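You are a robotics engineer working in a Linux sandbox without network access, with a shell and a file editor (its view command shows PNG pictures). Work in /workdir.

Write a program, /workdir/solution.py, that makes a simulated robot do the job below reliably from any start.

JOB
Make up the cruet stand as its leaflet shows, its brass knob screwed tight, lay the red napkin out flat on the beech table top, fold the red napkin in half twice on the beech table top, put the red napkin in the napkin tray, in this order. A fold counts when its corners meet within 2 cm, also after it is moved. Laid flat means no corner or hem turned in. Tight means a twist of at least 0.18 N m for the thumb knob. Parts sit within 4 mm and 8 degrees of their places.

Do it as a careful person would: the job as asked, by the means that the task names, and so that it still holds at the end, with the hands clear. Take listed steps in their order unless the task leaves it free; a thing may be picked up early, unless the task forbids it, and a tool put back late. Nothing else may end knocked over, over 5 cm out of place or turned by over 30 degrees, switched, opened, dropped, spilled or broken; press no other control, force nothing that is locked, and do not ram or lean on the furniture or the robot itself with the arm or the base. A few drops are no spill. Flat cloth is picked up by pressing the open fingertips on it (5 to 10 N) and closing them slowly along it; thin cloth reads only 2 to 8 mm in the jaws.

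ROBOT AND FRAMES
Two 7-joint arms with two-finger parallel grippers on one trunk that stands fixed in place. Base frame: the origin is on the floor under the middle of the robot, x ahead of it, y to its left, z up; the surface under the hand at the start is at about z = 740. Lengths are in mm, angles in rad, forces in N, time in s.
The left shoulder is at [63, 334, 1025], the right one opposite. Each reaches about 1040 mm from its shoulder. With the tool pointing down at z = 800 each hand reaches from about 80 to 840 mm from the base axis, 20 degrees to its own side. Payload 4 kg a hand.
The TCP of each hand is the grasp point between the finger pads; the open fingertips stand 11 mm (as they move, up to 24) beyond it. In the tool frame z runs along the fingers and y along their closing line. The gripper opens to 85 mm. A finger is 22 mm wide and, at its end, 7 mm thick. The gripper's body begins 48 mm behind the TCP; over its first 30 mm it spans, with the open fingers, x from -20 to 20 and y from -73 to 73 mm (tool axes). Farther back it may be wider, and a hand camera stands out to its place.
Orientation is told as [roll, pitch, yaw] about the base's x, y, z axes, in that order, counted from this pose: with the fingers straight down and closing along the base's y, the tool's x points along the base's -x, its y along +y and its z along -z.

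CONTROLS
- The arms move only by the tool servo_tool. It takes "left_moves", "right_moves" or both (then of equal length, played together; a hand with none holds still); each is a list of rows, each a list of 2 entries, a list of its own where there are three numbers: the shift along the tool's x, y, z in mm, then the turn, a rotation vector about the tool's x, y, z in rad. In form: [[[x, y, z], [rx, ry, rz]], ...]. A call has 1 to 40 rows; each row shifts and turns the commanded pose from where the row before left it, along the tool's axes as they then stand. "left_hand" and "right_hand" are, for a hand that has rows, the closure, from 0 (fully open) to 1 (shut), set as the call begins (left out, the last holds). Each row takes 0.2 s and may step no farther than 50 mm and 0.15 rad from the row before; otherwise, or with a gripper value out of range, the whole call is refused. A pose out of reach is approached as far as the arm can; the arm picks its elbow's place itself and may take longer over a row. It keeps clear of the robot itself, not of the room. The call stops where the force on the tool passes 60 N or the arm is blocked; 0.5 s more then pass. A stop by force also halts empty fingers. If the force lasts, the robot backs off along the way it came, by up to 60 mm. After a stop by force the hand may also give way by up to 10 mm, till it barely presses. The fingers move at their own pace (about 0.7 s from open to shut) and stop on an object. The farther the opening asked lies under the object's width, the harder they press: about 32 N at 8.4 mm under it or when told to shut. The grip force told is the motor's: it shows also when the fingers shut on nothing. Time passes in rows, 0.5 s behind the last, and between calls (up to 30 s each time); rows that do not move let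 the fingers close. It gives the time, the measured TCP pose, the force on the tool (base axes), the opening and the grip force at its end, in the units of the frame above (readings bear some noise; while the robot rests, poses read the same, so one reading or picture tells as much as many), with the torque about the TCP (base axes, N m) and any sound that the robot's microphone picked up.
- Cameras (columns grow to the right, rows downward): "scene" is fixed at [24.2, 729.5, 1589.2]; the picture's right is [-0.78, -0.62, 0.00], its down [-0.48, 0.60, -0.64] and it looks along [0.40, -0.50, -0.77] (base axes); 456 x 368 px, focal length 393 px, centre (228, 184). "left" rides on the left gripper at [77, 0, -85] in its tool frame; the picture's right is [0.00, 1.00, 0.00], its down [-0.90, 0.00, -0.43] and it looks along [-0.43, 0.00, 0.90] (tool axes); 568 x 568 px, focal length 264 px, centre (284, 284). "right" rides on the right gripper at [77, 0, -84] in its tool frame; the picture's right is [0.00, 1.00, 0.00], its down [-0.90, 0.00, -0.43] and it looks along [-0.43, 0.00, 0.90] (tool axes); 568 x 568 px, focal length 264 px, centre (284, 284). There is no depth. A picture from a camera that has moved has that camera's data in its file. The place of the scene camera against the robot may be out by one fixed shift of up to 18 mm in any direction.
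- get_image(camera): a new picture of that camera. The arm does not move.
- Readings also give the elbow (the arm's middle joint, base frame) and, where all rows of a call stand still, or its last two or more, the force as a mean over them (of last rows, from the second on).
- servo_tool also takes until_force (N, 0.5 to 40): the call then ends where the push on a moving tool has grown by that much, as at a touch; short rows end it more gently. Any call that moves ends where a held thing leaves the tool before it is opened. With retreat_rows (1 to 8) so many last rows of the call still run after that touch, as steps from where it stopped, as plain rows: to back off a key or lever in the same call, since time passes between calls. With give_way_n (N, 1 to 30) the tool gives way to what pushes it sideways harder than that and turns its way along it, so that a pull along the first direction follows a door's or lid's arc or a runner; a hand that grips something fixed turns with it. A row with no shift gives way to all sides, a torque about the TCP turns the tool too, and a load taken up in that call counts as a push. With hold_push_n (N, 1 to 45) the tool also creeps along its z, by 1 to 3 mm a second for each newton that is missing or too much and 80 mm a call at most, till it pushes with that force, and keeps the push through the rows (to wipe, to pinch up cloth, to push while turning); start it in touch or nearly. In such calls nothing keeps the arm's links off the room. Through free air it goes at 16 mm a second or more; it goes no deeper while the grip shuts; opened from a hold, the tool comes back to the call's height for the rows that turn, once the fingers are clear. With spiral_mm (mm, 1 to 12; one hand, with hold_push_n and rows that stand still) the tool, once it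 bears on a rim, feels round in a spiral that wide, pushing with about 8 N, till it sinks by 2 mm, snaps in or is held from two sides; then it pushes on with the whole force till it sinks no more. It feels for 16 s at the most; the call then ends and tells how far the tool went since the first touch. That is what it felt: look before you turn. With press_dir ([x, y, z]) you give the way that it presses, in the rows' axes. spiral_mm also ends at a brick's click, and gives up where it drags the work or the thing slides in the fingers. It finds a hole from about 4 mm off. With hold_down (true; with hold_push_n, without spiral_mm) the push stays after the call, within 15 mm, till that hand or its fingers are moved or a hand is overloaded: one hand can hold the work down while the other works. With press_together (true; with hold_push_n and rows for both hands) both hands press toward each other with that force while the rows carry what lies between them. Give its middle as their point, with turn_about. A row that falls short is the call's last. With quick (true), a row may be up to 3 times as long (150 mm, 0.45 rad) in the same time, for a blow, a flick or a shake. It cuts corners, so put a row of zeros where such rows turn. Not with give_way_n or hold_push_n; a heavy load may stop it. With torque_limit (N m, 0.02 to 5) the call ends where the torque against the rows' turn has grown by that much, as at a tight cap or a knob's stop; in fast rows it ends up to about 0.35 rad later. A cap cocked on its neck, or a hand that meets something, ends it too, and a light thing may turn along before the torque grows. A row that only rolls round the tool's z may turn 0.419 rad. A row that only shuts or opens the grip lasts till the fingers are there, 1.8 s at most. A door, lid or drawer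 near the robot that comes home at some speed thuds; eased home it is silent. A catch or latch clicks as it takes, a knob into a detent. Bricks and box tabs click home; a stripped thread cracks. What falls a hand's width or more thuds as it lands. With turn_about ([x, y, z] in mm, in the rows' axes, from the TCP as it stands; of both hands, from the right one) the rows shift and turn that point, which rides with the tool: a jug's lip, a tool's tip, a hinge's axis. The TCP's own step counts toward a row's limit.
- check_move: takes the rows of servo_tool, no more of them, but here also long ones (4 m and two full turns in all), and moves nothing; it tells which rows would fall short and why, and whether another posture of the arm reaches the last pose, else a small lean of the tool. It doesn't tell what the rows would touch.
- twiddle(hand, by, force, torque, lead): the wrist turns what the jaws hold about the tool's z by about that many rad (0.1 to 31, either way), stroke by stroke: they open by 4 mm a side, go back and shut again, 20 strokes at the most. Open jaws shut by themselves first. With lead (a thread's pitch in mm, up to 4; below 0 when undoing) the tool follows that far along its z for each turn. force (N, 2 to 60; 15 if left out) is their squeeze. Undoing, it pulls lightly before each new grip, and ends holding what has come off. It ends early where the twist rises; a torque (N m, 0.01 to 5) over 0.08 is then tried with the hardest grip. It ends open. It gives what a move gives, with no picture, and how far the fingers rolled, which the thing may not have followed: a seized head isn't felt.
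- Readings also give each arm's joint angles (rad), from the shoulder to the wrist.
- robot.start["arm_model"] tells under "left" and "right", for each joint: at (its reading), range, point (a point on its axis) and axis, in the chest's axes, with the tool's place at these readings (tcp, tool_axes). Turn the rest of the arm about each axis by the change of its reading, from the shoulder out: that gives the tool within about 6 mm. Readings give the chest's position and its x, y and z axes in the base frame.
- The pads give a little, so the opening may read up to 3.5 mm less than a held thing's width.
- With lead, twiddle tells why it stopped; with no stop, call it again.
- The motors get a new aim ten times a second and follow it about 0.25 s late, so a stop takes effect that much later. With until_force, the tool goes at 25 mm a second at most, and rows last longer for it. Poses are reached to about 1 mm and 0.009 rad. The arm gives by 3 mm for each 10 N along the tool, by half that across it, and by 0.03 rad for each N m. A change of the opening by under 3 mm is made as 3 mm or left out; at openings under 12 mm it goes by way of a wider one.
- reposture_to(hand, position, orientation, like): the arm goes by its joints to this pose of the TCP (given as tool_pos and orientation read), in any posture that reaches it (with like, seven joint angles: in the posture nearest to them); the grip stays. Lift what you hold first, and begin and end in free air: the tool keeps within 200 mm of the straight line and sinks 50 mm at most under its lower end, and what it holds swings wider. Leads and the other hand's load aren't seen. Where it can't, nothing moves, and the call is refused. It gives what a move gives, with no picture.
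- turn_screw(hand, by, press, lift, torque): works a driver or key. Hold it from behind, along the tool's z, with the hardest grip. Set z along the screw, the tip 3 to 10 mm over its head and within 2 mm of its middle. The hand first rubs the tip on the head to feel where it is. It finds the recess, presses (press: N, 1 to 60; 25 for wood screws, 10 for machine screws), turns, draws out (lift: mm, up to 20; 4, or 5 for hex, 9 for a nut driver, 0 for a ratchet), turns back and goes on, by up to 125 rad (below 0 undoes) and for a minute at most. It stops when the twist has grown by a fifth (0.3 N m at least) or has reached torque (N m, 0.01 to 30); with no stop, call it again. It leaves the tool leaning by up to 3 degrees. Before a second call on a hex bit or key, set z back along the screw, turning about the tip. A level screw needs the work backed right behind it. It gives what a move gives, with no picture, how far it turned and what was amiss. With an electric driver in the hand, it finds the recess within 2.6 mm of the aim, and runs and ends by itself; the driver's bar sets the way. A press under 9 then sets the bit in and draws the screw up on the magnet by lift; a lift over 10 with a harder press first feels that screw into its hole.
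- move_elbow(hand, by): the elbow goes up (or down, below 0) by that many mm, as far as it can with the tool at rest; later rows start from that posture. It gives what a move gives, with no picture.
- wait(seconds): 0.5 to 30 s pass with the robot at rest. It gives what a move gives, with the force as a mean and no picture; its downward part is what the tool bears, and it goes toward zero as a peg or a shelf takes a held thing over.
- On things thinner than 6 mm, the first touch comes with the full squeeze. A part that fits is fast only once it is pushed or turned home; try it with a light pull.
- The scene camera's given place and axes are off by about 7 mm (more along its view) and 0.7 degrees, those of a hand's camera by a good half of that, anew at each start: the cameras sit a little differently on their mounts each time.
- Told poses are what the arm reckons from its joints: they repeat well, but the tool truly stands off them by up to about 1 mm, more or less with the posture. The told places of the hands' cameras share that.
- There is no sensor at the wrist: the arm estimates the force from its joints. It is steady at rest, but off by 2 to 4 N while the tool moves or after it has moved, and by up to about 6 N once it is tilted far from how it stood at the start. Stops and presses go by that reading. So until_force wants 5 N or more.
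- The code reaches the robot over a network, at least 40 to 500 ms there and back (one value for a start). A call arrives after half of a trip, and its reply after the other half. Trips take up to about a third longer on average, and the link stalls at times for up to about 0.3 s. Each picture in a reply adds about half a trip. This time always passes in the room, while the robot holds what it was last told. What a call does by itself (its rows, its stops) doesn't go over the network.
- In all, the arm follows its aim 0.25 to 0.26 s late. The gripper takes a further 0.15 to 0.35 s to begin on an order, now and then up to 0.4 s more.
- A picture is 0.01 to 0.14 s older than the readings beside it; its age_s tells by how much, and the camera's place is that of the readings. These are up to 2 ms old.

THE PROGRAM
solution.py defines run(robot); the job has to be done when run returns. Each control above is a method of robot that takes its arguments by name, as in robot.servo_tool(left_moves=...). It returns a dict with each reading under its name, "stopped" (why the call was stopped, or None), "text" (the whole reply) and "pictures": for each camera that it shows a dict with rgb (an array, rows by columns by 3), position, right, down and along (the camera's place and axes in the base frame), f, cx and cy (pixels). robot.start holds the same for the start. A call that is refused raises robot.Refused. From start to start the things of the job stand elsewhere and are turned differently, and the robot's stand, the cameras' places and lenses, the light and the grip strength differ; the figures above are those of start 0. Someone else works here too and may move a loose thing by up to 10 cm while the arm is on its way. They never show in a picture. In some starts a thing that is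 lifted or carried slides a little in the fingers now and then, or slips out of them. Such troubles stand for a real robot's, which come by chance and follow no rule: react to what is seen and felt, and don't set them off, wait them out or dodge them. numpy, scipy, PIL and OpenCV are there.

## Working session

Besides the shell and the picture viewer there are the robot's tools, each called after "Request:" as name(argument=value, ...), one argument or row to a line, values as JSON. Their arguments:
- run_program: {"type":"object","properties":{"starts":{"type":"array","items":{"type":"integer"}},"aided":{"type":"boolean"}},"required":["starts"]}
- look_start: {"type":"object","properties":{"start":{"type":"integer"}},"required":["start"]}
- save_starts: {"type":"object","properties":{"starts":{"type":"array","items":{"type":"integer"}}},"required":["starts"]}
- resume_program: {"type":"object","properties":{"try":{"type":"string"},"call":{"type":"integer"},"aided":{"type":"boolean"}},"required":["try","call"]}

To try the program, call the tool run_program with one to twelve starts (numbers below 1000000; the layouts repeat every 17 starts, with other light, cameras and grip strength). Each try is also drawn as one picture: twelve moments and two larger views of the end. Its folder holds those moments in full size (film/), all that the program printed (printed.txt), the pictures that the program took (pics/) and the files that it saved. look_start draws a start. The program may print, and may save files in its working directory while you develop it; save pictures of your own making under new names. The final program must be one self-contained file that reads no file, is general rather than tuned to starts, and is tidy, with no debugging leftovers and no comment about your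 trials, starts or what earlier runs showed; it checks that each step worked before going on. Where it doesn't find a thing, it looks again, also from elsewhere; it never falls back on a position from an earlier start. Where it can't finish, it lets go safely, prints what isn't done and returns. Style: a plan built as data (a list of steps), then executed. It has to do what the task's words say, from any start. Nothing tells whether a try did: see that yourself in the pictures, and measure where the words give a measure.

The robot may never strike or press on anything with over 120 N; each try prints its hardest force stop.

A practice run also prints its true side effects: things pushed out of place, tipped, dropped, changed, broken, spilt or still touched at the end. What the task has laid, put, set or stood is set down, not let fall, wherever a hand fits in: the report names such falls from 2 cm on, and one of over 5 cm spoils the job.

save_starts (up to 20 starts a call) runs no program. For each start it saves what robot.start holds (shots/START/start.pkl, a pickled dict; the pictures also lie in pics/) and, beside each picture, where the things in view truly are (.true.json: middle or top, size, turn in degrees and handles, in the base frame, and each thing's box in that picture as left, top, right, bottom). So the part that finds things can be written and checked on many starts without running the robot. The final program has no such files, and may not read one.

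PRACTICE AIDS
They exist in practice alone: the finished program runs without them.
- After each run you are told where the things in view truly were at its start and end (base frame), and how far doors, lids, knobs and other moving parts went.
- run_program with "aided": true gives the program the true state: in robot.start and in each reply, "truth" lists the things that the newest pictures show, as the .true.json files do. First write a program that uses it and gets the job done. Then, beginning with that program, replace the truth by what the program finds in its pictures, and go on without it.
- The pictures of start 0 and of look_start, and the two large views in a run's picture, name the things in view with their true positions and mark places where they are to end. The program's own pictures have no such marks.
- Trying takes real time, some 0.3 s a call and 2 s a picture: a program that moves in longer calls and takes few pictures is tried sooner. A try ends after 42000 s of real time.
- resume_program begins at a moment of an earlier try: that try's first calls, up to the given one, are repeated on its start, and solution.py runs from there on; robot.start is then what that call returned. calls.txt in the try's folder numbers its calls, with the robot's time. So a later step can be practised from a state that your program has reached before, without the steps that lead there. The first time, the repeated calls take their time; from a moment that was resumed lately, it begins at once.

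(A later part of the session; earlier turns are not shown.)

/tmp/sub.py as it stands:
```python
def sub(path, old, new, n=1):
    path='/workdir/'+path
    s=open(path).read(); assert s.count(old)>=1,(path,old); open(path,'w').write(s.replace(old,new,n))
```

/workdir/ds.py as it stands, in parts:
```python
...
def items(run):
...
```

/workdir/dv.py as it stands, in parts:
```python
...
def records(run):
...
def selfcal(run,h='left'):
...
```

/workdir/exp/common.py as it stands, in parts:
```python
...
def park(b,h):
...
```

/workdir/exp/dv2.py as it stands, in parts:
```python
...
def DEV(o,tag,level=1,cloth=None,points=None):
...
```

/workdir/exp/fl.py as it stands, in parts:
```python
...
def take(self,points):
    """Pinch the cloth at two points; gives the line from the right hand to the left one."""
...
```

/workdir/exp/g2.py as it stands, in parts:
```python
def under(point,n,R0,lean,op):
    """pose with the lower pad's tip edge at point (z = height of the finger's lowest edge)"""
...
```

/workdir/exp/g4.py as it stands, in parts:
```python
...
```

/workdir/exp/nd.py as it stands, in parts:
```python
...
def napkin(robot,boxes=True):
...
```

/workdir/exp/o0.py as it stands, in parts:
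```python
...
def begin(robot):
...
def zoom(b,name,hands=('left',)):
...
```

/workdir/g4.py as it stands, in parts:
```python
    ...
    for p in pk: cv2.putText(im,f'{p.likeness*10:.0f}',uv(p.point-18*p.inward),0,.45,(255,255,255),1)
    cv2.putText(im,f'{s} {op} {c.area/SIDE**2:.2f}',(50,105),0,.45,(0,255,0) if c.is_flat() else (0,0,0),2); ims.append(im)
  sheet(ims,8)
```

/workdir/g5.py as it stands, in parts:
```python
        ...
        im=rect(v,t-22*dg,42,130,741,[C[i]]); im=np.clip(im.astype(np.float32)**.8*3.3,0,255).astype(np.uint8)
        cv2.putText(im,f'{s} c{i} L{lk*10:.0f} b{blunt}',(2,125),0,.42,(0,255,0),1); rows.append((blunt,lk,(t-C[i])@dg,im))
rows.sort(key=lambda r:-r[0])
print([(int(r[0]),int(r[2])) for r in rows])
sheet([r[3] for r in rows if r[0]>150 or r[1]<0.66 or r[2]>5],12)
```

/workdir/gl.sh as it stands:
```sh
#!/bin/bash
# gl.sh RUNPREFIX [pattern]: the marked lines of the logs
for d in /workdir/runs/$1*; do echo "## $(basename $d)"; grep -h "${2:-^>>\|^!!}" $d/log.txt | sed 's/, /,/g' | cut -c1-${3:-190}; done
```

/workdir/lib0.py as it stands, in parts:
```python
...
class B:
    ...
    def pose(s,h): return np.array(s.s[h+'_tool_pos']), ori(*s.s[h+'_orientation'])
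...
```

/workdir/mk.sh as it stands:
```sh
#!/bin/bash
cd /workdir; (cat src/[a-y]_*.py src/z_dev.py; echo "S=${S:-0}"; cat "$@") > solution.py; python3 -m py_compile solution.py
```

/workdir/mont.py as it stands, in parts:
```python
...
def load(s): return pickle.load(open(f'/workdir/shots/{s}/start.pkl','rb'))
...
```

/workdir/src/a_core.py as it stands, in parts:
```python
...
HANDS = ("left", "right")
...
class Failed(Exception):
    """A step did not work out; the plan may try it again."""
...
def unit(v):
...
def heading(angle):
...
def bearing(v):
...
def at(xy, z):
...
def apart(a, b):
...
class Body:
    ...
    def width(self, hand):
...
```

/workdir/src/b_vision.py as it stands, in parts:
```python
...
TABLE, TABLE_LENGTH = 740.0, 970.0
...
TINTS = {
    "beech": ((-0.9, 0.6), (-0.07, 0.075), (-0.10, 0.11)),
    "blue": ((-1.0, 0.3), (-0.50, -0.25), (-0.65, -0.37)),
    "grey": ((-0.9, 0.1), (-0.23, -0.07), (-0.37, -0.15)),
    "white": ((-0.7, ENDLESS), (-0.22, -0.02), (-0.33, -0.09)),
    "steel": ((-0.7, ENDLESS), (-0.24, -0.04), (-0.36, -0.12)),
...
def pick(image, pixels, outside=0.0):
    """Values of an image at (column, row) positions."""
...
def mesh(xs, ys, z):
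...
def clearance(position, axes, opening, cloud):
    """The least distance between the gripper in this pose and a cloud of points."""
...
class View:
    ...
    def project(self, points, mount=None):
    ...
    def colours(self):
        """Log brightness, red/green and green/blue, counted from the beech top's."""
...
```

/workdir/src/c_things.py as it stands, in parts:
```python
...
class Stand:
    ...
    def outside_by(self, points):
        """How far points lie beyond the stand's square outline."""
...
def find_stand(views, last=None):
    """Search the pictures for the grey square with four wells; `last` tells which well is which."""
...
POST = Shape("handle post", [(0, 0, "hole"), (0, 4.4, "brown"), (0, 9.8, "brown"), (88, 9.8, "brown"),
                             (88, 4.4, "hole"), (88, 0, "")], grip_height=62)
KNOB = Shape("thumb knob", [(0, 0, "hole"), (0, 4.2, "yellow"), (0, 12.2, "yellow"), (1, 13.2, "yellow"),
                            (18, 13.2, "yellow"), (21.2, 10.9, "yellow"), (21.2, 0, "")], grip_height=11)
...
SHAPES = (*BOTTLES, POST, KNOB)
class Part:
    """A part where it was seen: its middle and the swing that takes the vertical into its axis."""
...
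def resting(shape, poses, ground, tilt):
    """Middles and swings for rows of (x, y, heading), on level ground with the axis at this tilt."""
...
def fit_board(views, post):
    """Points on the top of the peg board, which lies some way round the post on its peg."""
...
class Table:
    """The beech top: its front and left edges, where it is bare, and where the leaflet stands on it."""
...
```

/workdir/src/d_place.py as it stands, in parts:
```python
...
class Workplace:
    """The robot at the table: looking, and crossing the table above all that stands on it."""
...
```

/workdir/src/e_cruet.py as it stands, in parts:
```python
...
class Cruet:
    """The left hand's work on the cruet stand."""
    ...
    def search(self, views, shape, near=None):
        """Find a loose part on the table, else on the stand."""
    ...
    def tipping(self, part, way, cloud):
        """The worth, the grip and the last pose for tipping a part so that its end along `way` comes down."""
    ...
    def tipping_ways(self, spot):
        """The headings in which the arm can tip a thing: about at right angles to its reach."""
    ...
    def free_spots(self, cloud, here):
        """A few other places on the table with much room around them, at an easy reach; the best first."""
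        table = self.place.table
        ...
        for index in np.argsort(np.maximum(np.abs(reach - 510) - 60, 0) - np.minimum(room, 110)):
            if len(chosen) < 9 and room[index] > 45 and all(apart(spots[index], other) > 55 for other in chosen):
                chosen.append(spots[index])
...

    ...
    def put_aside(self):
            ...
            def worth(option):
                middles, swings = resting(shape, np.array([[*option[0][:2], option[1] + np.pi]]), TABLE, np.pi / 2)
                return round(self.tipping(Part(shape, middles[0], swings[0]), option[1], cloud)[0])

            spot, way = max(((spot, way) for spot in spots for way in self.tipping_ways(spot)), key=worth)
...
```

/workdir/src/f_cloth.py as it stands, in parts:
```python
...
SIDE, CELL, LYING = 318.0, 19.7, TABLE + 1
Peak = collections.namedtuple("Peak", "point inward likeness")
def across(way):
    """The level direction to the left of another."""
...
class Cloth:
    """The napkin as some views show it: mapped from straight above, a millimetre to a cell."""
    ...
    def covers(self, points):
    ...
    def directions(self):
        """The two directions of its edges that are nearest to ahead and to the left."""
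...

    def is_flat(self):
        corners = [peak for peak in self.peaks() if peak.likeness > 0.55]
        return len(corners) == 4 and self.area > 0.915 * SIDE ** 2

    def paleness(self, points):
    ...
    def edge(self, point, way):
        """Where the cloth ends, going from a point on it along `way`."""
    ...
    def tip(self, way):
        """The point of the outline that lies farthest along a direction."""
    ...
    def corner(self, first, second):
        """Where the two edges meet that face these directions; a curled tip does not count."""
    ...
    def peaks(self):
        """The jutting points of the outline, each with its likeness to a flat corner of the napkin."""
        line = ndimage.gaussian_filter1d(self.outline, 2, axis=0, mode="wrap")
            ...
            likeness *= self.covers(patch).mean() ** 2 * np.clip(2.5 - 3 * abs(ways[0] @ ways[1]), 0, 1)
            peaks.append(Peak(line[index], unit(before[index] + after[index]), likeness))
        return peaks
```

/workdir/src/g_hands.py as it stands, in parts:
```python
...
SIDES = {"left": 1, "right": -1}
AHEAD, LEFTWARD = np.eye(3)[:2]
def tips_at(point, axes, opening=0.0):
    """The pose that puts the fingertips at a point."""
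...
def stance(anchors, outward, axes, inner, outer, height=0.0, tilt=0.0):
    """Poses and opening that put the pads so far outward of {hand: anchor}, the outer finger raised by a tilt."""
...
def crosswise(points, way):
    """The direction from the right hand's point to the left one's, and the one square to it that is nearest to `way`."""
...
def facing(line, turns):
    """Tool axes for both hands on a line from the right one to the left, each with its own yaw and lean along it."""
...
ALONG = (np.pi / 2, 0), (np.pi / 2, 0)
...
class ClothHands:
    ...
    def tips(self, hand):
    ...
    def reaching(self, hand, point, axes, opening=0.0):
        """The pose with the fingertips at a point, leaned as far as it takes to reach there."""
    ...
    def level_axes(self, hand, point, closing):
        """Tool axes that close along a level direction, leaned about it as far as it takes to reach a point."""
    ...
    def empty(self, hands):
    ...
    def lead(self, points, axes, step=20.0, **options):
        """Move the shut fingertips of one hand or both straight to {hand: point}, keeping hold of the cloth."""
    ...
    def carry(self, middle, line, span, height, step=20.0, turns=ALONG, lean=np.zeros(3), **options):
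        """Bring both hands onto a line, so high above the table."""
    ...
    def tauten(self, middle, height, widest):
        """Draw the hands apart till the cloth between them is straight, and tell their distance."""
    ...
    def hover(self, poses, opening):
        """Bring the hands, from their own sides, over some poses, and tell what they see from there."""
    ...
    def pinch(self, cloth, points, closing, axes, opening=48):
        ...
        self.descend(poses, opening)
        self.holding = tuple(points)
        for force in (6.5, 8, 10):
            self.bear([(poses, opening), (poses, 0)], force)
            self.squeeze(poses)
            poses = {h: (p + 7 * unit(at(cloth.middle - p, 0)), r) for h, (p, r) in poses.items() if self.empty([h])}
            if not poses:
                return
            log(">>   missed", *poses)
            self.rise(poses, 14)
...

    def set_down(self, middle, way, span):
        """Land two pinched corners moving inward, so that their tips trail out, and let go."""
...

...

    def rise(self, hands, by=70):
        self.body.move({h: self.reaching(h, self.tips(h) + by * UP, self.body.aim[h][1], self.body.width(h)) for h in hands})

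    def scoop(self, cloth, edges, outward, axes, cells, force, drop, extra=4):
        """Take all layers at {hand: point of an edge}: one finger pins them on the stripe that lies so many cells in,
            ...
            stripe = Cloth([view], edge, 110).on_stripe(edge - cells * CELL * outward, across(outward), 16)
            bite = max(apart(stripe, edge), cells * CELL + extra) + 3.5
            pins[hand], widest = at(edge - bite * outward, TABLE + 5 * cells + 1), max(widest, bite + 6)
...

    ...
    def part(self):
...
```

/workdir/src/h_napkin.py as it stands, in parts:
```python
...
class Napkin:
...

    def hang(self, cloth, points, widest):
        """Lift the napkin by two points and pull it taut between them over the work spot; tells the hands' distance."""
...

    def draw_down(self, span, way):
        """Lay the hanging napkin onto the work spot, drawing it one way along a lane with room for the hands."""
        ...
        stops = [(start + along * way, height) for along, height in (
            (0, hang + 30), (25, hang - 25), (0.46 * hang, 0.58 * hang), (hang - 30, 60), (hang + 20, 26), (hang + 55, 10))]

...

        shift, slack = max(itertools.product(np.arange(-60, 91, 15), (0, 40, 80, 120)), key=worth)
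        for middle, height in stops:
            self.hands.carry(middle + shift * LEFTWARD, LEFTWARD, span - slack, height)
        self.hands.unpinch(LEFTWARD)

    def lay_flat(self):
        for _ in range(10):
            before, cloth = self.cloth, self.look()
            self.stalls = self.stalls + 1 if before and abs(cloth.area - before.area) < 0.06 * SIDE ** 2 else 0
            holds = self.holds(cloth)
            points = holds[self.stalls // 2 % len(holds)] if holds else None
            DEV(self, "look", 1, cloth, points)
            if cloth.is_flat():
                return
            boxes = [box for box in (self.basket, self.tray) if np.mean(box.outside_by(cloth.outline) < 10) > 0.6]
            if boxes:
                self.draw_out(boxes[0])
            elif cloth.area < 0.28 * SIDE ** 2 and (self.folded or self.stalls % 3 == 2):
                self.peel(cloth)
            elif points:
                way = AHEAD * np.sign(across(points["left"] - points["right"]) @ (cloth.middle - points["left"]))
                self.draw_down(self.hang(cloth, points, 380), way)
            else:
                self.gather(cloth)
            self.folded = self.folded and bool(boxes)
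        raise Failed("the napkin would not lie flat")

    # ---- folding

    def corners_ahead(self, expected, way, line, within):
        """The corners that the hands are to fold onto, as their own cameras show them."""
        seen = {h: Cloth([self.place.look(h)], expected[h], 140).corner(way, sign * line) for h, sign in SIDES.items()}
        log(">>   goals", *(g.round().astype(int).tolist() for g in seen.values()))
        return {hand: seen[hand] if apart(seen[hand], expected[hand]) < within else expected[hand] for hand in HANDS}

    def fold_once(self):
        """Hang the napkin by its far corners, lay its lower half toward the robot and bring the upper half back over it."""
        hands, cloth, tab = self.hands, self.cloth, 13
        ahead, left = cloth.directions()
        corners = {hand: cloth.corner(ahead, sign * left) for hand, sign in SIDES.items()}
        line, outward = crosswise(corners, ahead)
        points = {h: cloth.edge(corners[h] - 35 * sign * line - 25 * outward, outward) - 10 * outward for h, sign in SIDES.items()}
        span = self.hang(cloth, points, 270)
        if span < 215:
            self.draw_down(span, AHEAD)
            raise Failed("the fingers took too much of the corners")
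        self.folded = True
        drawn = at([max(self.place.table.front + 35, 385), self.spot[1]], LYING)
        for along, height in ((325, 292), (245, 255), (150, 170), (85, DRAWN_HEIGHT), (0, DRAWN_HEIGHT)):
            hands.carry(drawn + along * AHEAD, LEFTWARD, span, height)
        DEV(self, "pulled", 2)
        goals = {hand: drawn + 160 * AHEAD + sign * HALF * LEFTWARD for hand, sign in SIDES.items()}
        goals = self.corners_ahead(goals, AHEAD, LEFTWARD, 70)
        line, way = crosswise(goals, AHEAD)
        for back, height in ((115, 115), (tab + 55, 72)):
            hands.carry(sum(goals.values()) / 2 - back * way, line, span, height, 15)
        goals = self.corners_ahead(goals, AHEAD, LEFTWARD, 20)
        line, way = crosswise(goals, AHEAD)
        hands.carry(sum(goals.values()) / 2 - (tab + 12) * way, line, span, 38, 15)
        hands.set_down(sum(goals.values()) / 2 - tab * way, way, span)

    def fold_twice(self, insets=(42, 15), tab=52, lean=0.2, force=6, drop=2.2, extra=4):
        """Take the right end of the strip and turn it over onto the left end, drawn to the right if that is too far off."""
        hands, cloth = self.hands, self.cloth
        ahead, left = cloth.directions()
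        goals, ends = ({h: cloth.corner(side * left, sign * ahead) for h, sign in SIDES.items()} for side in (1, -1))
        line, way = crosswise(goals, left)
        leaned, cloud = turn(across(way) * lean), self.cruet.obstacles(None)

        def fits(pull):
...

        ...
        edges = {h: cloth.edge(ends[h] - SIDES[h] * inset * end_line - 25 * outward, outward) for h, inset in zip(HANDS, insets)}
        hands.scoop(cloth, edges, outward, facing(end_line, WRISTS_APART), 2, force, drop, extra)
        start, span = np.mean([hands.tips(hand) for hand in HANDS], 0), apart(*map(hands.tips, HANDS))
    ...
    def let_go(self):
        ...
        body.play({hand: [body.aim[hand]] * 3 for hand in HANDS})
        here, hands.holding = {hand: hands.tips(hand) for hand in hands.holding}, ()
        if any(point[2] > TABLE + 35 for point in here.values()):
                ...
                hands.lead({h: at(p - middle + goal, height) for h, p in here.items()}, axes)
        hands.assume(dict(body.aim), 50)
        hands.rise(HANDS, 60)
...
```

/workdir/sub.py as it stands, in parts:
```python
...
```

```bash
cd /workdir; sed -n '357,389p' src/c_things.py; cat > k78.py <<'E'
from dv import *
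import time
st=pickle.load(open('shots/10/start.pkl','rb'))
class R: start=st
w=Workplace(R); c=Cruet(w)
V=selfcal('143_start78'); vs=list(V.values())
stand=find_stand(vs[:4]); w.table=Table(vs[:4],stand); c.stand=stand
for s in SHAPES:
    p=c.search(vs[:4],s)
    if p: c.loose[s]=p
c.board=fit_board(vs[:4],c.loose[POST]); del c.loose[POST]; c.fitted=[POST]
r=[r for r in records('143_start78') if r['n']==148][0]; w.body.now.update(r['now']); w.body.aim['left']=w.body.pose('left')
cloud=c.obstacles(KNOB); print(w.table.front,w.table.left,w.table.leaflet_foot)
def worth(spot,way):
    m,s=resting(KNOB,np.array([[*spot[:2],way+np.pi]]),TABLE,np.pi/2); return round(c.tipping(Part(KNOB,m[0],s[0]),way,cloud)[0])
t=time.time()
for here in ([490,221,0],[550,360,0]):
  for spot in c.free_spots(cloud,np.array(here)): print(spot.round()[:2],[worth(spot,way) for way in c.tipping_ways(spot)])
  print(time.time()-t)
E
python3 k78.py
```

```text
class Table:
    """The beech top: its front and left edges, where it is bare, and where the leaflet stands on it."""

    CELL = 5.0
    XS, YS = np.arange(150, 1150, CELL), np.arange(-750, 900, CELL)

    def __init__(self, views, stand):
        self.plane = mesh(self.XS, self.YS, TABLE)
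        beech = np.max([view.tint_at("beech", self.plane) for view in views], 0) > 0.2
        labels, _ = ndimage.label(ndimage.binary_opening(beech, iterations=2))
        self.bare = labels == np.bincount(labels.ravel())[1:].argmax() + 1
        self.front = self.XS[np.argmax(self.bare.sum(1) > 60)]
        self.left = self.YS[::-1][np.argmax(self.bare.sum(0)[::-1] > 30)]
        x, y = self.plane[..., 0], self.plane[..., 1]
        back = ~self.bare & (x > self.front + 380) & (y < self.left - 10) & (y > self.left - 560)
        back &= stand.outside_by(self.plane) > 8
        labels, count = ndimage.label(ndimage.binary_opening(back, np.ones((13, 13))))
        sheet = labels == np.bincount(labels.ravel())[1:].argmax() + 1
        self.leaflet_foot = x[sheet].min()
        across = y[sheet & (x < self.leaflet_foot + 60)]
        self.leaflet_span = across.min(), across.max()

    def leaflet_cloud(self):
        face = mesh(np.arange(0, 100, 3.0), np.arange(self.leaflet_span[0] - 5, self.leaflet_span[1] + 15, 10), 0)
        face[..., 2] = 2.7 * face[..., 0]
        return face.reshape(-1, 3) + [self.leaflet_foot, 0, TABLE]

    def may_bear(self, points):
        """Where a loose part can rest: on the beech top or the table beside it, off the leaflet and the basket."""
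        x, y = points[..., 0], points[..., 1]
        behind = (x > self.leaflet_foot + 10) & (y > self.leaflet_span[0])
        behind |= (x > self.front + 240) & (y < self.left - 550)
        return (x > self.front - 3) & (x < self.front + 600) & (y < self.left + 200) & (y > self.left - 680) & ~behind
300.0 445.0 770.0
[390. -75.] [-1, -1, -1, -1, 23, -1]
[430. 105.] [-1, -1, -1, -1, -1, -1]
[470. 145.] [-1, -1, -1, -1, -1, -1]
[450. -75.] [-1, -1, -1, -1, -1, -1]
[530. -15.] [-1, -1, -1, -1, -1, -1]
[610. 185.] [-1, -1, -1, -1, -1, -1]
[390.  65.] [-1, -1, 23, -7, -1, 14]
[510. -75.] [-1, -1, -1, 31, -1, 32]
0.2383425235748291
[390. -75.] [-1, -1, -1, -1, 23, -1]
[430. 105.] [-1, -1, -1, -1, -1, -1]
[490. 225.] [-1, -1, -1, 16, -1, -1]
[470. 145.] [-1, -1, -1, -1, -1, -1]
[450. -75.] [-1, -1, -1, -1, -1, -1]
[530. -15.] [-1, -1, -1, -1, -1, -1]
[610. 185.] [-1, -1, -1, -1, -1, -1]
[390.  65.] [-1, -1, 23, -7, -1, 14]
0.46338772773742676
```

```bash
cd /workdir; python3 - <<'E'
exec(open('/workdir/sub.py').read())
sub('src/e_cruet.py','"""A few other places on the table with much room','"""Other places on the table with much room')
sub('src/e_cruet.py','if len(chosen) < 9 and room[index] > 45 and all(apart(spots[index], other) > 55 for other in chosen):','if len(chosen) < 50 and room[index] > 35 and all(apart(spots[index], other) > 35 for other in chosen):')
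E
grep -n "free_spots" src/*.py; sed -i 's/for here in (\[490,221,0\],\[550,360,0\])/for here in ([490,221,0],)/' k78.py; python3 k78.py | grep -v '\[-1, -1, -1, -1, -1, -1\]'
```

```text
src/e_cruet.py:190:    def free_spots(self, cloud, here):
src/e_cruet.py:294:        spots = self.free_spots(cloud, part.middle)
300.0 445.0 770.0
[390. -75.] [-1, -1, -1, -1, 23, -1]
[450. 145.] [24, 25, 24, -6, -1, -1]
[450. 185.] [28, -1, 23, -1, -1, -1]
[470. -75.] [-1, -1, -1, -1, 23, -1]
[390.  85.] [-1, -1, 31, 2, -8, 15]
[550. -55.] [-1, -1, 30, 31, -1, 31]
[510. -75.] [-1, -1, -1, 31, -1, 32]
[510. 265.] [-1, -1, -1, 15, -1, -1]
[650. 165.] [-1, -1, -1, -1, -1, 26]
[450. 225.] [-1, 29, -1, -1, -1, -1]
[650.  85.] [-1, -1, -1, -1, -1, 13]
[570. -15.] [-1, -1, -1, -1, -1, 24]
[670. 125.] [-1, -1, -1, -1, -1, 2]
[590. -55.] [26, -1, -1, 31, -1, -1]
[650.  45.] [-1, -1, -1, 31, -1, -1]
[610. -15.] [31, -1, -1, 31, -1, -1]
[410. 145.] [-1, -1, 26, -1, -1, 7]
[610.  45.] [-1, -1, 21, -1, -1, 28]
[470. 265.] [-1, -1, -1, -1, -1, 16]
1.2982778549194336
```

```bash
cd /workdir; python3 - <<'E'
exec(open('/workdir/sub.py').read())
sub('src/e_cruet.py','''                middles, swings = resting(shape, np.array([[*option[0][:2], option[1] + np.pi]]), TABLE, np.pi / 2)
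                return round(self.tipping(Part(shape, middles[0], swings[0]), option[1], cloud)[0])
''','''                ways = option[1] + np.array([-0.08, 0.08])
                poses = zip(*resting(shape, np.array([[*option[0][:2], way + np.pi] for way in ways]), TABLE, np.pi / 2))
                return min(round(self.tipping(Part(shape, *pose), way, cloud)[0]) for pose, way in zip(poses, ways))
''')
sub('src/g_hands.py','def scoop(self, cloth, edges, outward, axes, cells, force, drop, extra=4):','def scoop(self, cloth, edges, outward, axes, cells, force, drop):')
sub('src/g_hands.py','max(apart(stripe, edge), cells * CELL + extra) + 3.5','max(apart(stripe, edge), cells * CELL) + 3.5')
sub('src/h_napkin.py',', drop=2.2, extra=4):',', drop=2.2):')
sub('src/h_napkin.py','2, force, drop, extra)','2, force, drop)')
E
for s in 70 72 73 76 77 79; do echo "## $s"; grep -B7 'FAILED flat.*not in the' runs/143_start$s/log.txt | grep -v '   pic' | sed -E 's/ q\[[^]]*\]//g; s/\[[-0-9.]+, [-0-9.]+, [-0-9.]+\] F/F/g; s/, /,/g' | cut -c1-200; done
```

```text
## 70
#531 1142.0 servo L7 [381.6,293.9,762.4] F[0,2,7] w48.3 g1.1 R7 [365.7,57.8,762.5] F[-2,-1,6] w48.3 g0.6  [8s] 
#532 1144.2 servo L7 [382.6,290.1,767.4] F[0,-4,12] w5.3 g20.6 R7 [365.6,63.7,765.4] F[0,5,4] w2.3 g10.2  [10s] 
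#533 1146.9 servo R1 [365.1,67.4,766.5] F[-1,-2,-3] w4.9 g0.3  [11s] 
#534 1148.2 servo R1 [365.5,68.0,765.9] F[-1,1,-1] w1.9 g30.0  [5s] 
>>   pinched  #535 [[676,316,741],[373,312,741],[352,56,740],[666,26,741]] tips [([383,291,744],5.3),([366,69,742],1.9)]
#536 1149.8 servo L5 [380.7,295.5,833.3] F[0,1,0] w0.0 g0.6 R5 [366.5,51.1,831.8] F[-2,0,-1] w1.9 g29.8 stopped in row 4 (left hand): the held thing left the tool; the commanded p [6s] 
!! FAILED flat 536 the napkin is not in the left hand
## 72
#867 1594.8 servo L3 [344.5,269.6,768.8] F[-2,0,-1] w48.4 g0.1 R3 [320.3,-49.8,769.6] F[0,3,0] w48.4 g0.1  [2s] 
#868 1595.7 servo L1 [345.8,269.2,769.9] F[-1,1,0] w48.4 g0.1  [2s] 
#869 1597.7 servo L7 [344.9,269.2,762.9] F[-2,1,7] w48.8 g0.7 R7 [320.0,-49.8,762.3] F[-1,0,7] w48.8 g0.9  [6s] 
#870 1599.7 servo L7 [345.3,268.8,766.2] F[-1,-2,8] w7.6 g19.6 R7 [321.5,-48.2,765.4] F[0,4,8] w2.0 g34.8  [10s] 
>>   pinched  #871 [[349,-68,758],[497,61,741],[353,306,741],[424,164,741]] tips [([345,269,742],7.6),([322,-48,741],2.0)]
#872 1600.7 servo L5 [345.3,269.6,795.5] F[-1,0,-1] w0.0 g28.5 R5 [320.1,-50.4,793.8] F[2,1,2] w2.0 g34.7 stopped in row 2 (left hand): the held thing left the tool; the commanded p [5s] 
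!! FAILED flat 872 the napkin is not in the left hand
## 73
#507 1133.4 servo L1 [533.9,97.3,766.3] F[0,-1,2] w5.2 g0.0  [11s] 
#508 1134.7 servo L1 [533.9,97.0,766.0] F[0,-2,2] w1.2 g25.9  [9s] 
>>   pinched  #509 [[551,104,740],[315,262,742],[429,3,741],[405,-112,741]] tips [([534,97,742],1.2),([406,-89,742],10.0)]
#510 1136.7 servo L5 [531.7,99.7,870.6] F[0,-2,0] w1.2 g26.0 R5 [404.9,-90.8,870.3] F[0,0,-2] w10.0 g24.8  [13s] 
#511 1139.3 servo L9 [480.8,195.9,1099.6] F[1,0,1] w0.8 g25.0 R9 [480.6,-16.9,1098.6] F[0,1,0] w8.8 g22.4  [15s] 
#512 1141.0 servo L9 [481.3,223.3,1099.1] F[1,-1,0] w0.0 g18.8 R9 [480.6,-44.4,1098.5] F[-1,1,0] w8.4 g21.2 stopped in row 4 (left hand): the held thing left the tool; the commanded p [8s] 
!! FAILED flat 512 the napkin is not in the left hand
## 76
#364 1076.9 servo L7 [631.2,106.4,765.7] F[0,-1,5] w2.4 g22.8 R7 [452.0,-42.2,764.0] F[0,0,6] w1.1 g2.5  [18s] 
#365 1079.4 servo R1 [452.7,-42.1,764.2] F[0,1,2] w2.4 g0.0  [16s] 
#366 1080.6 servo R1 [452.7,-42.1,764.1] F[0,1,3] w0.9 g23.1  [9s] 
>>   pinched  #367 [[418,250,753],[553,64,742],[452,-59,740],[651,107,741]] tips [([631,106,742],2.4),([453,-42,740],0.9)]
#368 1082.5 servo L5 [628.6,107.0,869.9] F[-1,0,0] w2.0 g22.7 R5 [451.9,-41.5,870.6] F[2,-1,0] w0.9 g22.9  [10s] 
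#369 1084.8 servo L9 [581.8,163.7,1067.7] F[-2,0,1] w2.0 g23.2 R9 [558.3,-41.5,1068.0] F[1,-1,1] w0.0 g18.9 stopped in row 8 (right hand): the held thing left the tool; the commanded  [10s] 
!! FAILED flat 369 the napkin is not in the right hand
## 77
#394 976.6 servo L7 [502.8,43.0,765.4] F[-1,0,8] w2.4 g14.5  [7s] 
#395 978.4 servo L1 [502.6,43.0,765.9] F[0,0,-1] w4.8 g1.3  [7s] 
#396 979.6 servo L1 [502.8,42.5,765.6] F[1,-1,1] w2.0 g44.4  [4s] 
>>   pinched  #397 [[683,196,744],[493,54,740],[582,-158,740],[541,-44,740]] tips [([503,42,742],2.0),([573,-161,742],0.4)]
#398 981.3 servo L5 [498.1,45.1,869.5] F[4,-7,-1] w2.0 g44.6 R5 [573.7,-160.5,868.7] F[-3,6,-2] w0.4 g45.0  [9s] 
#399 983.7 servo L9 [529.8,135.8,1099.6] F[0,-2,-1] w2.0 g45.0 R9 [532.8,-77.7,1099.5] F[-1,3,-2] w0.0 g44.8  [11s] 
!! FAILED flat 399 the napkin is not in the right hand
## 79
#587 1167.8 servo R1 [494.9,26.4,765.5] F[-1,1,0] w4.5 g0.6  [17s] 
#588 1169.8 servo R1 [494.9,26.0,765.5] F[-2,2,0] w1.6 g40.0  [22s] 
>>   pinched  #589 [[508,11,741],[430,2,745],[353,197,742],[425,161,783]] tips [([323,204,743],3.5),([495,26,742],1.6)]
#590 1171.7 servo L5 [327.1,211.6,870.4] F[0,-3,-1] w3.5 g39.5 R5 [494.6,25.5,869.4] F[-1,2,0] w0.8 g39.6  [17s] 
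#591 1174.2 servo L10 [480.4,221.6,1099.8] F[-1,0,-1] w3.5 g40.0 R10 [480.0,-11.6,1100.0] F[-1,1,0] w0.3 g39.8  [24s] 
#592 1176.3 servo L8 [480.1,248.5,1099.1] F[0,-1,-1] w3.5 g39.2 R8 [480.1,-39.2,1099.7] F[0,1,0] w0.0 g31.5 stopped in row 4 (left hand): the force on the tool changed by as much as w [19s] 
!! FAILED flat 592 the napkin is not in the right hand
```

```bash
cd /workdir; python3 - <<'E'
exec(open('/workdir/sub.py').read())
# --- vision: blunt tips
sub('src/f_cloth.py','''            peaks.append(Peak(line[index], unit(before[index] + after[index]), likeness))
''','''            inward, around = unit(before[index] + after[index]), mesh(*[np.arange(-32, 33)] * 2, 0)
            depths = around[self.covers(line[index] + around)] @ unit(ways[0] + ways[1])
            likeness *= np.interp(np.sum(depths < depths.min() + 10), [190, 240], [1, 0.7])
            peaks.append(Peak(line[index], inward, likeness))
''')
sub('src/f_cloth.py','''    def is_flat(self):
        corners = [peak for peak in self.peaks() if peak.likeness > 0.55]
        return len(corners) == 4 and self.area > 0.915 * SIDE ** 2
''','''    def flaws(self, least):
        """The outward directions of those corners of the spread napkin that are rumpled or turned in."""
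        sound, first = [peak.point for peak in self.peaks() if peak.likeness > least], bearing(sum(self.directions()))
        ways = [heading(first + quarter * np.pi / 2) for quarter in range(4)]
        return [way for way in ways if all(apart(point, self.tip(way)) > 25 for point in sound)]
''')
sub('src/f_cloth.py','each with its likeness to a flat corner of the napkin.','each with its likeness to a flat, pointed corner of the napkin.')
E
sed -i 's/(0,255,0) if c.is_flat()/(0,255,0) if not c.flaws(0.64)/' g4.py; sed -i 's/rows.sort(key=lambda r:-r\[0\])/rows.sort(key=lambda r:r[1])/; s/^print.*//; s/if r\[0\]>150 or r\[1\]<0.66 or r\[2\]>5\],12/if 0.5<r[1]<0.73 or r[2]>5 and r[1]>0.5],10/; s/L{lk\*10:.0f}/L{lk*100:.0f}/' g5.py; python3 g5.py 143
```

```text
(no output)
```

View /workdir/v/a.png

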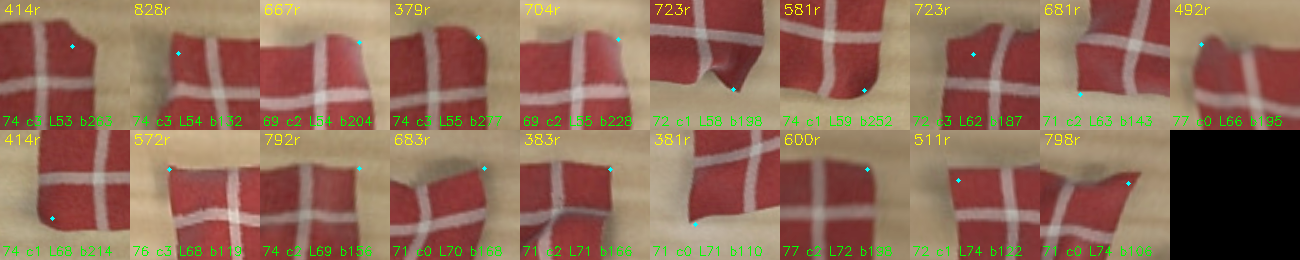

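```bash
cd /workdir; sed -n 110,150p src/b_vision.py; python3 - <<'E'
from dv import *
import os
for d in sorted(glob.glob('runs/09[5-9]*')+glob.glob('runs/1[0-4]*')):
    if not os.path.exists(d+'/data.pkl') or d[5:8]=='143': continue
    out=[]
    try:
      for r in records(d[5:]):
        h=r['cam']
        if h!='scene' and 0.5<r['now'][h+'_grip_width']<3.5 and r['now'][h+'_tool_pos'][2]<770 and abs(r['now'][h+'_orientation'][2])>2.7: out.append(f"{r['n']}{h[0]}")
    except Exception as e: pass
    if out: print(d,*out[:8])
E
```

```text
                corners = np.array(list(itertools.product(*zip(low - 1.5, high + 1.5))))
                corners[:, 0] = np.minimum(corners[:, 0], 30)
                pixels = np.clip(self.project(self.from_tool(corners)), -2000, 2000)
                cv2.fillConvexPoly(mask, cv2.convexHull(pixels.astype(np.int32)), 0)
            mask[int(0.8 * len(mask)):] = 0
        return self.cache["clear"]

    def colours(self):
        """Log brightness, red/green and green/blue, counted from the beech top's."""
        if "colours" not in self.cache:
            colours = self.cache["colours"] = self.logs - self.eye.beech
            beech = (np.abs(colours) < [0.9, 0.04, 0.06]).all(2) & (self.clear() > 0)
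            if beech.sum() > 5000:
                colours[..., 0] -= np.median(colours[beech, 0])
        return self.cache["colours"]

    def tint(self, name):
        """From -1 where a pixel surely lacks this tint to 1 where it has it; 0 behind the gripper."""
        if name not in self.cache:
            low, high = np.array(TINTS[name]).T
            margin = np.minimum(self.colours() - low, high - self.colours()) / TINT_SOFTNESS
            self.cache[name] = (np.clip(margin.min(2), -1, 1) * self.clear()).astype(np.float32)
        return self.cache[name]

    def tint_at(self, name, points):
        return pick(self.tint(name), self.project(points))

    def sees(self, points):
        return pick(self.clear(), self.project(points))

    def contour(self, points, tangents, mount=None, coloured=False):
        """An edge in the picture, for fit_edges."""
        image = self.channels if coloured else self.light
        return image, self.project(points, mount), self.project(points + 0.3 * tangents, mount)


def mean_tint(views, name, points):
    seen = sum(view.sees(points) for view in views)
    return sum(view.tint_at(name, points) for view in views) / np.maximum(seen, 1.0)


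runs/102_start4 26l
runs/116_start4 20l
runs/117_start4 21l
```

```bash
cd /workdir; python3 - <<'E'
exec(open('/workdir/sub.py').read())
import re
def between(path,a,b,new):
    s=open(path).read(); i=s.index(a); j=s.index(b,i); open(path,'w').write(s[:i]+new+s[j:])
open('sub.py','a').write('''
def between(path,a,b,new):
    s=open(path).read(); i=s.index(a); j=s.index(b,i); open(path,'w').write(s[:i]+new+s[j:])
''')
G,H='src/g_hands.py','src/h_napkin.py'
between(G,'    def set_down(','    def rise(','''    def set_down(self, middle, way, span, beyond):
        """Land two pinched corners, coming from so far beyond and moving inward, so that their tips trail out;
        then press them on the table and open outward, which draws their ridges flat."""
        line = across(way) * np.sign(across(way)[1])
        for along, height, wider in zip(beyond, (27, 18, 9, 4, 4), (4, -14, -30, -26, 0)):
            self.carry(middle + along * way, line, span + wider, height, 8)
        DEV(self, "laid", 2)
        poses, self.holding = dict(self.body.aim), ()
        self.bear([({h: (p + SIDES[h] * opening / 2 * line, r) for h, (p, r) in poses.items()}, opening)
                   for opening in (0, 18, 36, 52)], 6)
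        DEV(self, "unpinched", 2)
        self.rise(poses)

    def stroke(self, hand, point, outward, axes):
        """Pin the cloth at a point with one finger and smooth it outward with the other."""
        stances = [stance({hand: at(point, TABLE + 9)}, outward, {hand: axes}, 0, opening) for opening in (4, 26, 48, 68)]
        self.hover(*stances[0])
        self.assume(*stances[0], 30)
        self.bear(stances, 5)
        self.rise([hand])

''')
sub(G,'''            self.squeeze(poses)
            poses =''','''            self.squeeze(poses)
            thick = [hand for hand in poses if self.body.width(hand) > 3.2]
            if thick:
                self.rise(thick, 16)
            poses =''')
sub(G,'''        self.holding = tuple(points)
        for force in''','''        self.holding = tuple(points)
        for force in''')
sub(G,'''for h, (p, r) in poses.items() if self.empty([h])}''','''for h, (p, r) in poses.items() if self.body.width(h) < 0.6}''')
between(H,'    def hang(','    def draw_down(','''    def take(self, cloth, points):
        """Pinch the napkin with both hands, closing along the line between them."""
        hands, line = self.hands, unit(points["left"] - points["right"])
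        hands.pinch(cloth, points, line, {h: hands.reaching(h, points[h], r, 48)[1] for h, r in facing(line, ALONG).items()})
        DEV(self, "pinched", 2)

    def hang(self, points, widest):
        """Lift the napkin by two points and pull it taut between them over the work spot; tells the hands' distance."""
        hands, span = self.hands, apart(*points.values())
        hands.carry(sum(points.values()) / 2, unit(points["left"] - points["right"]), span, 110, 25)
        hands.carry(self.spot, LEFTWARD, span - 15, 335, 30)
        return hands.tauten(self.spot, 335, widest)

''')
sub(H,'(hang - 30, 60), (hang + 20, 26), (hang + 55, 10))]','(hang - 30, 60), (hang + 55, 10))]')
sub(H,'''        for middle, height in stops:
            self.hands.carry(middle + shift * LEFTWARD, LEFTWARD, span - slack, height)
        self.hands.unpinch(LEFTWARD)
''','''        for middle, height in stops[:-1]:
            self.hands.carry(middle + shift * LEFTWARD, LEFTWARD, span - slack, height)
        self.hands.set_down(stops[-1][0] + shift * LEFTWARD, way, span - slack, (-18, -17, -14, -4, 0))

    def smooth(self, cloth, ways):
        """Stroke out the corners that lie in these directions, where there is room for it."""
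        for way in ways:
            point = cloth.tip(way) - 56 * way
            hand = "left" if point[1] > self.spot[1] else "right"
            axes = self.hands.level_axes(hand, point + 34 * way, way)
            if clearance(*tips_at(point + 34 * way, axes, 68), 68, self.obstacles()) > 6:
                self.place.park("right" if hand == "left" else "left")
                self.hands.stroke(hand, point, way, axes)

''')
between(H,'    def lay_flat(','    # ---- folding','''    def lay_flat(self):
        """Hang the napkin up and lay it down till it is spread, turning it over if a corner stays tucked under."""
        stroked = False
        for _ in range(14):
            before, cloth = self.cloth, self.look()
            self.stalls = self.stalls + 1 if before and abs(cloth.area - before.area) < 0.06 * SIDE ** 2 else 0
            spread, holds = cloth.area / SIDE ** 2, self.holds(cloth)
            flaws = cloth.flaws(np.interp(self.stalls, [6, 14], [0.65, 0.5])) if spread > 0.88 else []
            points = holds[self.stalls // (4 if flaws else 2) % len(holds)] if holds else None
            DEV(self, "look", 1, cloth, points)
            log(">>   flaws", len(flaws), stroked, [round(p.likeness * 100) for p in cloth.peaks()])
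            if spread > 0.915 and not flaws:
                return
            boxes = [box for box in (self.basket, self.tray) if np.mean(box.outside_by(cloth.outline) < 10) > 0.6]
            if boxes:
                self.draw_out(boxes[0])
            elif flaws and not stroked:
                self.smooth(cloth, flaws)
            elif spread < 0.28 and (self.folded or self.stalls % 3 == 2):
                self.peel(cloth)
            elif points:
                way = AHEAD * np.sign(across(points["left"] - points["right"]) @ (cloth.middle - points["left"]))
                self.take(cloth, points)
                self.draw_down(self.hang(points, 380), -way if flaws else way)
            else:
                self.gather(cloth)
            stroked, self.folded = bool(flaws) and not stroked, self.folded and bool(boxes)

''')
between(H,'    def corners_ahead(','    def fold_twice(','''    def corners_ahead(self, expected, way, line, within):
        """The corners that the hands are to fold onto, as their own cameras show them."""
        seen = {h: Cloth([self.place.look(h)], expected[h], 140).tip(way + sign * line) + way for h, sign in SIDES.items()}
        log(">>   goals", *(g.round().astype(int).tolist() for g in seen.values()))
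        return {hand: seen[hand] if apart(seen[hand], expected[hand]) < within else expected[hand] for hand in HANDS}

    def overhang(self, hand, outward, aside):
        """How far a pinched corner, which shows beside the fingers, stands outward of their middle."""
        view, steps = self.place.look(hand), np.arange(-6, 30, 0.5)
        points = at(self.hands.tips(hand), LYING) + steps[:, None, None] * outward + np.arange(10, 22, 0.5)[:, None] * aside
        red = (pick(view.colours()[..., 1], view.project(points)) > TINTS["red"][1][0]).sum(1) > 2
        log(">>   ear", hand, steps[red].max() if red.any() else None)
        return np.clip(steps[red].max(), 3, 22) if red.any() else 8

    def fold_once(self):
        """Hang the napkin by its far corners, lay its lower half toward the robot and bring the upper half back over it.

        The upper half ends a little to the left, so that both layers can be scooped up at the right end."""
        hands, cloth = self.hands, self.cloth
        ahead, left = cloth.directions()
        corners = {hand: cloth.corner(ahead, sign * left) for hand, sign in SIDES.items()}
        line, outward = crosswise(corners, ahead)
        points = {h: cloth.edge(corners[h] - 35 * sign * line - 25 * outward, outward) - 10 * outward for h, sign in SIDES.items()}
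        self.take(cloth, points)
        tabs = {hand: self.overhang(hand, outward, sign * line) for hand, sign in SIDES.items()}
        span = self.hang(points, 270)
        if span < 215:
            self.draw_down(span, AHEAD)
            raise Failed("the fingers took too much of the corners")
        self.folded = True
        drawn = at([max(self.place.table.front + 35, 385), self.spot[1]], LYING)
        for along, height in ((325, 292), (245, 255), (150, 170), (85, DRAWN_HEIGHT), (0, DRAWN_HEIGHT)):
            hands.carry(drawn + along * AHEAD, LEFTWARD, span, height)
        DEV(self, "pulled", 2)
        goals = {hand: drawn + 160 * AHEAD + sign * HALF * LEFTWARD for hand, sign in SIDES.items()}
        for within, stops in ((70, ((102, 115), (55, 72))), (20, ((12, 38),))):
            goals = self.corners_ahead(goals, AHEAD, LEFTWARD, within)
            line, way = crosswise(goals, AHEAD)
            ends = {h: goals[h] - tabs[h] * way + (7 - 46 * sign) * line for h, sign in SIDES.items()}
            line, way = crosswise(ends, AHEAD)
            for back, height in stops:
                hands.carry(sum(ends.values()) / 2 - back * way, line, span, height, 15)
        hands.set_down(sum(ends.values()) / 2, way, min(span, apart(*ends.values())), (12, 5, 0, 0, 0))

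''')
between(H,'        here, hands.holding =','        hands.assume(dict(body.aim), 50)','''        hands.holding = tuple(hand for hand in hands.holding if not hands.empty([hand]))
        here = {hand: hands.tips(hand) for hand in hands.holding}
        axes, height = {h: body.aim[h][1] for h in here}, max((point[2] - TABLE for point in here.values()), default=0)
        if len(here) == 1 and height > 150:
            hand, = here
            hands.part()
            self.place.park("right" if hand == "left" else "left")
            self.drag(hand, self.spot + [130, -130, 0], axes[hand][:, 1], self.spot + [-135, 165, 0], 340)
        elif here:
            hands.holding, middle = (), sum(here.values()) / len(here)
            for goal, level in ((self.spot + 90 * AHEAD, height), (self.spot - 120 * AHEAD, 20)) if height > 150 else ((middle, 20),):
                hands.lead({h: at(p - middle + goal, TABLE + level) for h, p in here.items()}, axes)
''')
E
sed -n '/def let_go/,$p' src/h_napkin.py; cat > exp/p1.py <<'E'
def run(robot):
    nk,b=begin(robot); hands=nk.hands
    cloth=nk.look(); ahead,left=cloth.directions()
    log('>> flaws',cloth.flaws(0.65))
    nk.smooth(cloth,[unit(ahead+left)]); cloth=nk.look(); DEV(nk,'strip',1,cloth)
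    corners_ = {hand: cloth.corner(ahead, sign * left) for hand, sign in SIDES.items()}
    line, outward = crosswise(corners_, ahead)
    points = {h: cloth.edge(corners_[h] - 35 * sign * line - 25 * outward, outward) - 10 * outward for h, sign in SIDES.items()}
    nk.take(cloth,points)
    tabs = {hand: nk.overhang(hand, outward, sign * line) for hand, sign in SIDES.items()}
    zoom(b,'ears',HANDS)
    hands.set_down(sum(points.values())/2,outward,215,(12,5,0,0,0)); nk.check_shape(SIDE,HALF)
E
./mk.sh exp/dv2.py exp/var.py exp/o0.py exp/p1.py
```

```text
    def let_go(self):
        """Lower what the hands still hold onto the table, and draw them clear."""
        body, hands = self.body, self.hands
        body.play({hand: [body.aim[hand]] * 3 for hand in HANDS})
        hands.holding = tuple(hand for hand in hands.holding if not hands.empty([hand]))
        here = {hand: hands.tips(hand) for hand in hands.holding}
        axes, height = {h: body.aim[h][1] for h in here}, max((point[2] - TABLE for point in here.values()), default=0)
        if len(here) == 1 and height > 150:
            hand, = here
            hands.part()
            self.place.park("right" if hand == "left" else "left")
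            self.drag(hand, self.spot + [130, -130, 0], axes[hand][:, 1], self.spot + [-135, 165, 0], 340)
        elif here:
            hands.holding, middle = (), sum(here.values()) / len(here)
            for goal, level in ((self.spot + 90 * AHEAD, height), (self.spot - 120 * AHEAD, 20)) if height > 150 else ((middle, 20),):
                hands.lead({h: at(p - middle + goal, TABLE + level) for h, p in here.items()}, axes)
        hands.assume(dict(body.aim), 50)
        hands.rise(HANDS, 60)
        hands.part()
        for hand in HANDS:
            self.place.withdraw(hand)
```

Request:
resume_program(
  try="143_start69",
  call=416,
  aided=true,
)

```text
start 69: the program ran to its end; ended at 1044 s after 53 calls; force stops 0; side effects: none; picture: runs/157_start69/film.png
truly, at the start (base frame, mm): cruet stand middle [659.0, 187.0, 803.0], turned -142.0 degrees; handle post middle [492.0, 449.0, 796.0], turned -94.0 degrees; salt shaker middle [414.0, 209.0, 778.0], turned 176.0 degrees; pepper shaker middle [530.0, 344.0, 778.0], turned -1.0 degrees; sesame oil cruet middle [402.0, 363.0, 784.0], turned -102.0 degrees; rice vinegar cruet middle [408.0, 119.0, 784.0], turned 19.0 degrees; thumb knob middle [589.0, 456.0, 751.0], turned 152.0 degrees; red napkin middle [741.0, -240.0, 770.0], its own corners [[677.0, -126.0, 759.0], [661.0, -313.0, 756.0], [822.0, -345.0, 757.0], [815.0, -165.0, 757.0]], 33% lying open; beech table top top [698.0, 50.0, 740.0], turned -90.0 degrees; napkin tray top [508.0, -270.0, 745.0], turned -90.0 degrees; napkin tray middle [508.0, -270.0, 754.0], turned -90.0 degrees; peg board middle [462.0, 451.0, 755.0], turned -94.0 degrees; linen basket middle [740.0, -241.0, 758.0], turned -89.0 degrees
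truly, at the end (base frame, mm): cruet stand middle [661.0, 445.0, 803.0], turned -142.0 degrees; handle post middle [660.0, 445.0, 810.0], turned -98.0 degrees; salt shaker middle [668.0, 500.0, 790.0], turned 71.0 degrees; pepper shaker middle [605.0, 452.0, 790.0], turned -11.0 degrees; sesame oil cruet middle [716.0, 438.0, 796.0], turned 79.0 degrees; rice vinegar cruet middle [654.0, 390.0, 796.0], turned 101.0 degrees; thumb knob middle [661.0, 445.0, 865.0], turned 121.0 degrees; red napkin middle [489.0, 117.0, 743.0], its own corners [[580.0, 274.0, 741.0], [546.0, -44.0, 741.0], [557.0, -38.0, 741.0], [572.0, 269.0, 744.0]], 51% lying open; beech table top top [698.0, 50.0, 740.0], turned -90.0 degrees; napkin tray top [508.0, -270.0, 745.0], turned -90.0 degrees; peg board middle [462.0, 451.0, 755.0], turned -94.0 degrees; leaflet middle [898.0, 199.0, 873.0], turned -91.0 degrees
```

```bash
cd /workdir; ./gl.sh 157; python3 m.py v/a.png 4 0.8 runs/157*/s0*.png
```

```text
## 157_start69
>> began 14:18:59 /workdir/runs/157_start69
>> flaws [array([0.7535691,0.6573687,0.       ]),array([-0.6573687, 0.7535691, 0.       ]),array([-0.7535691,-0.6573687, 0.       ])]
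>> strip call 17 t 986.1 open 0.51 area 0.469 03 [576,272,742] [-6,-2,3] 12 [541,-45,741] [14,4,0]
>>   pinched  #32 03 [581,260,741] [-9,-18,0] 21 [557,-15,741] [-14,-23,1] tips [([561,228,742],1.9),([543,0,743],1.9)]
>>   ear left 13.0
>>   ear right 14.0
>>   ears     #36 03 [581,260,741] [-9,-18,0] 21 [557,-15,741] [-14,-23,1] [1.9,1.9]
>>   laid     #42 03 [580,266,741] [-11,-28,1] 21 [559,-8,741] [-13,-37,2] tips [([559,224,745],1.9),([544,6,744],1.9)]
>>   unpinched #47 03 [581,274,741] [-10,-6,3] 12 [545,-44,741] [12,7,2] tips [([559,249,742],52.9),([541,-18,742],52.2)]
>> strip call 53 t 1043.2 open 0.51 area 0.468 03 [580,274,741] [-8,-5,3] 12 [546,-44,741] [11,6,0]
>>   size [330. 160.] 0.94
```

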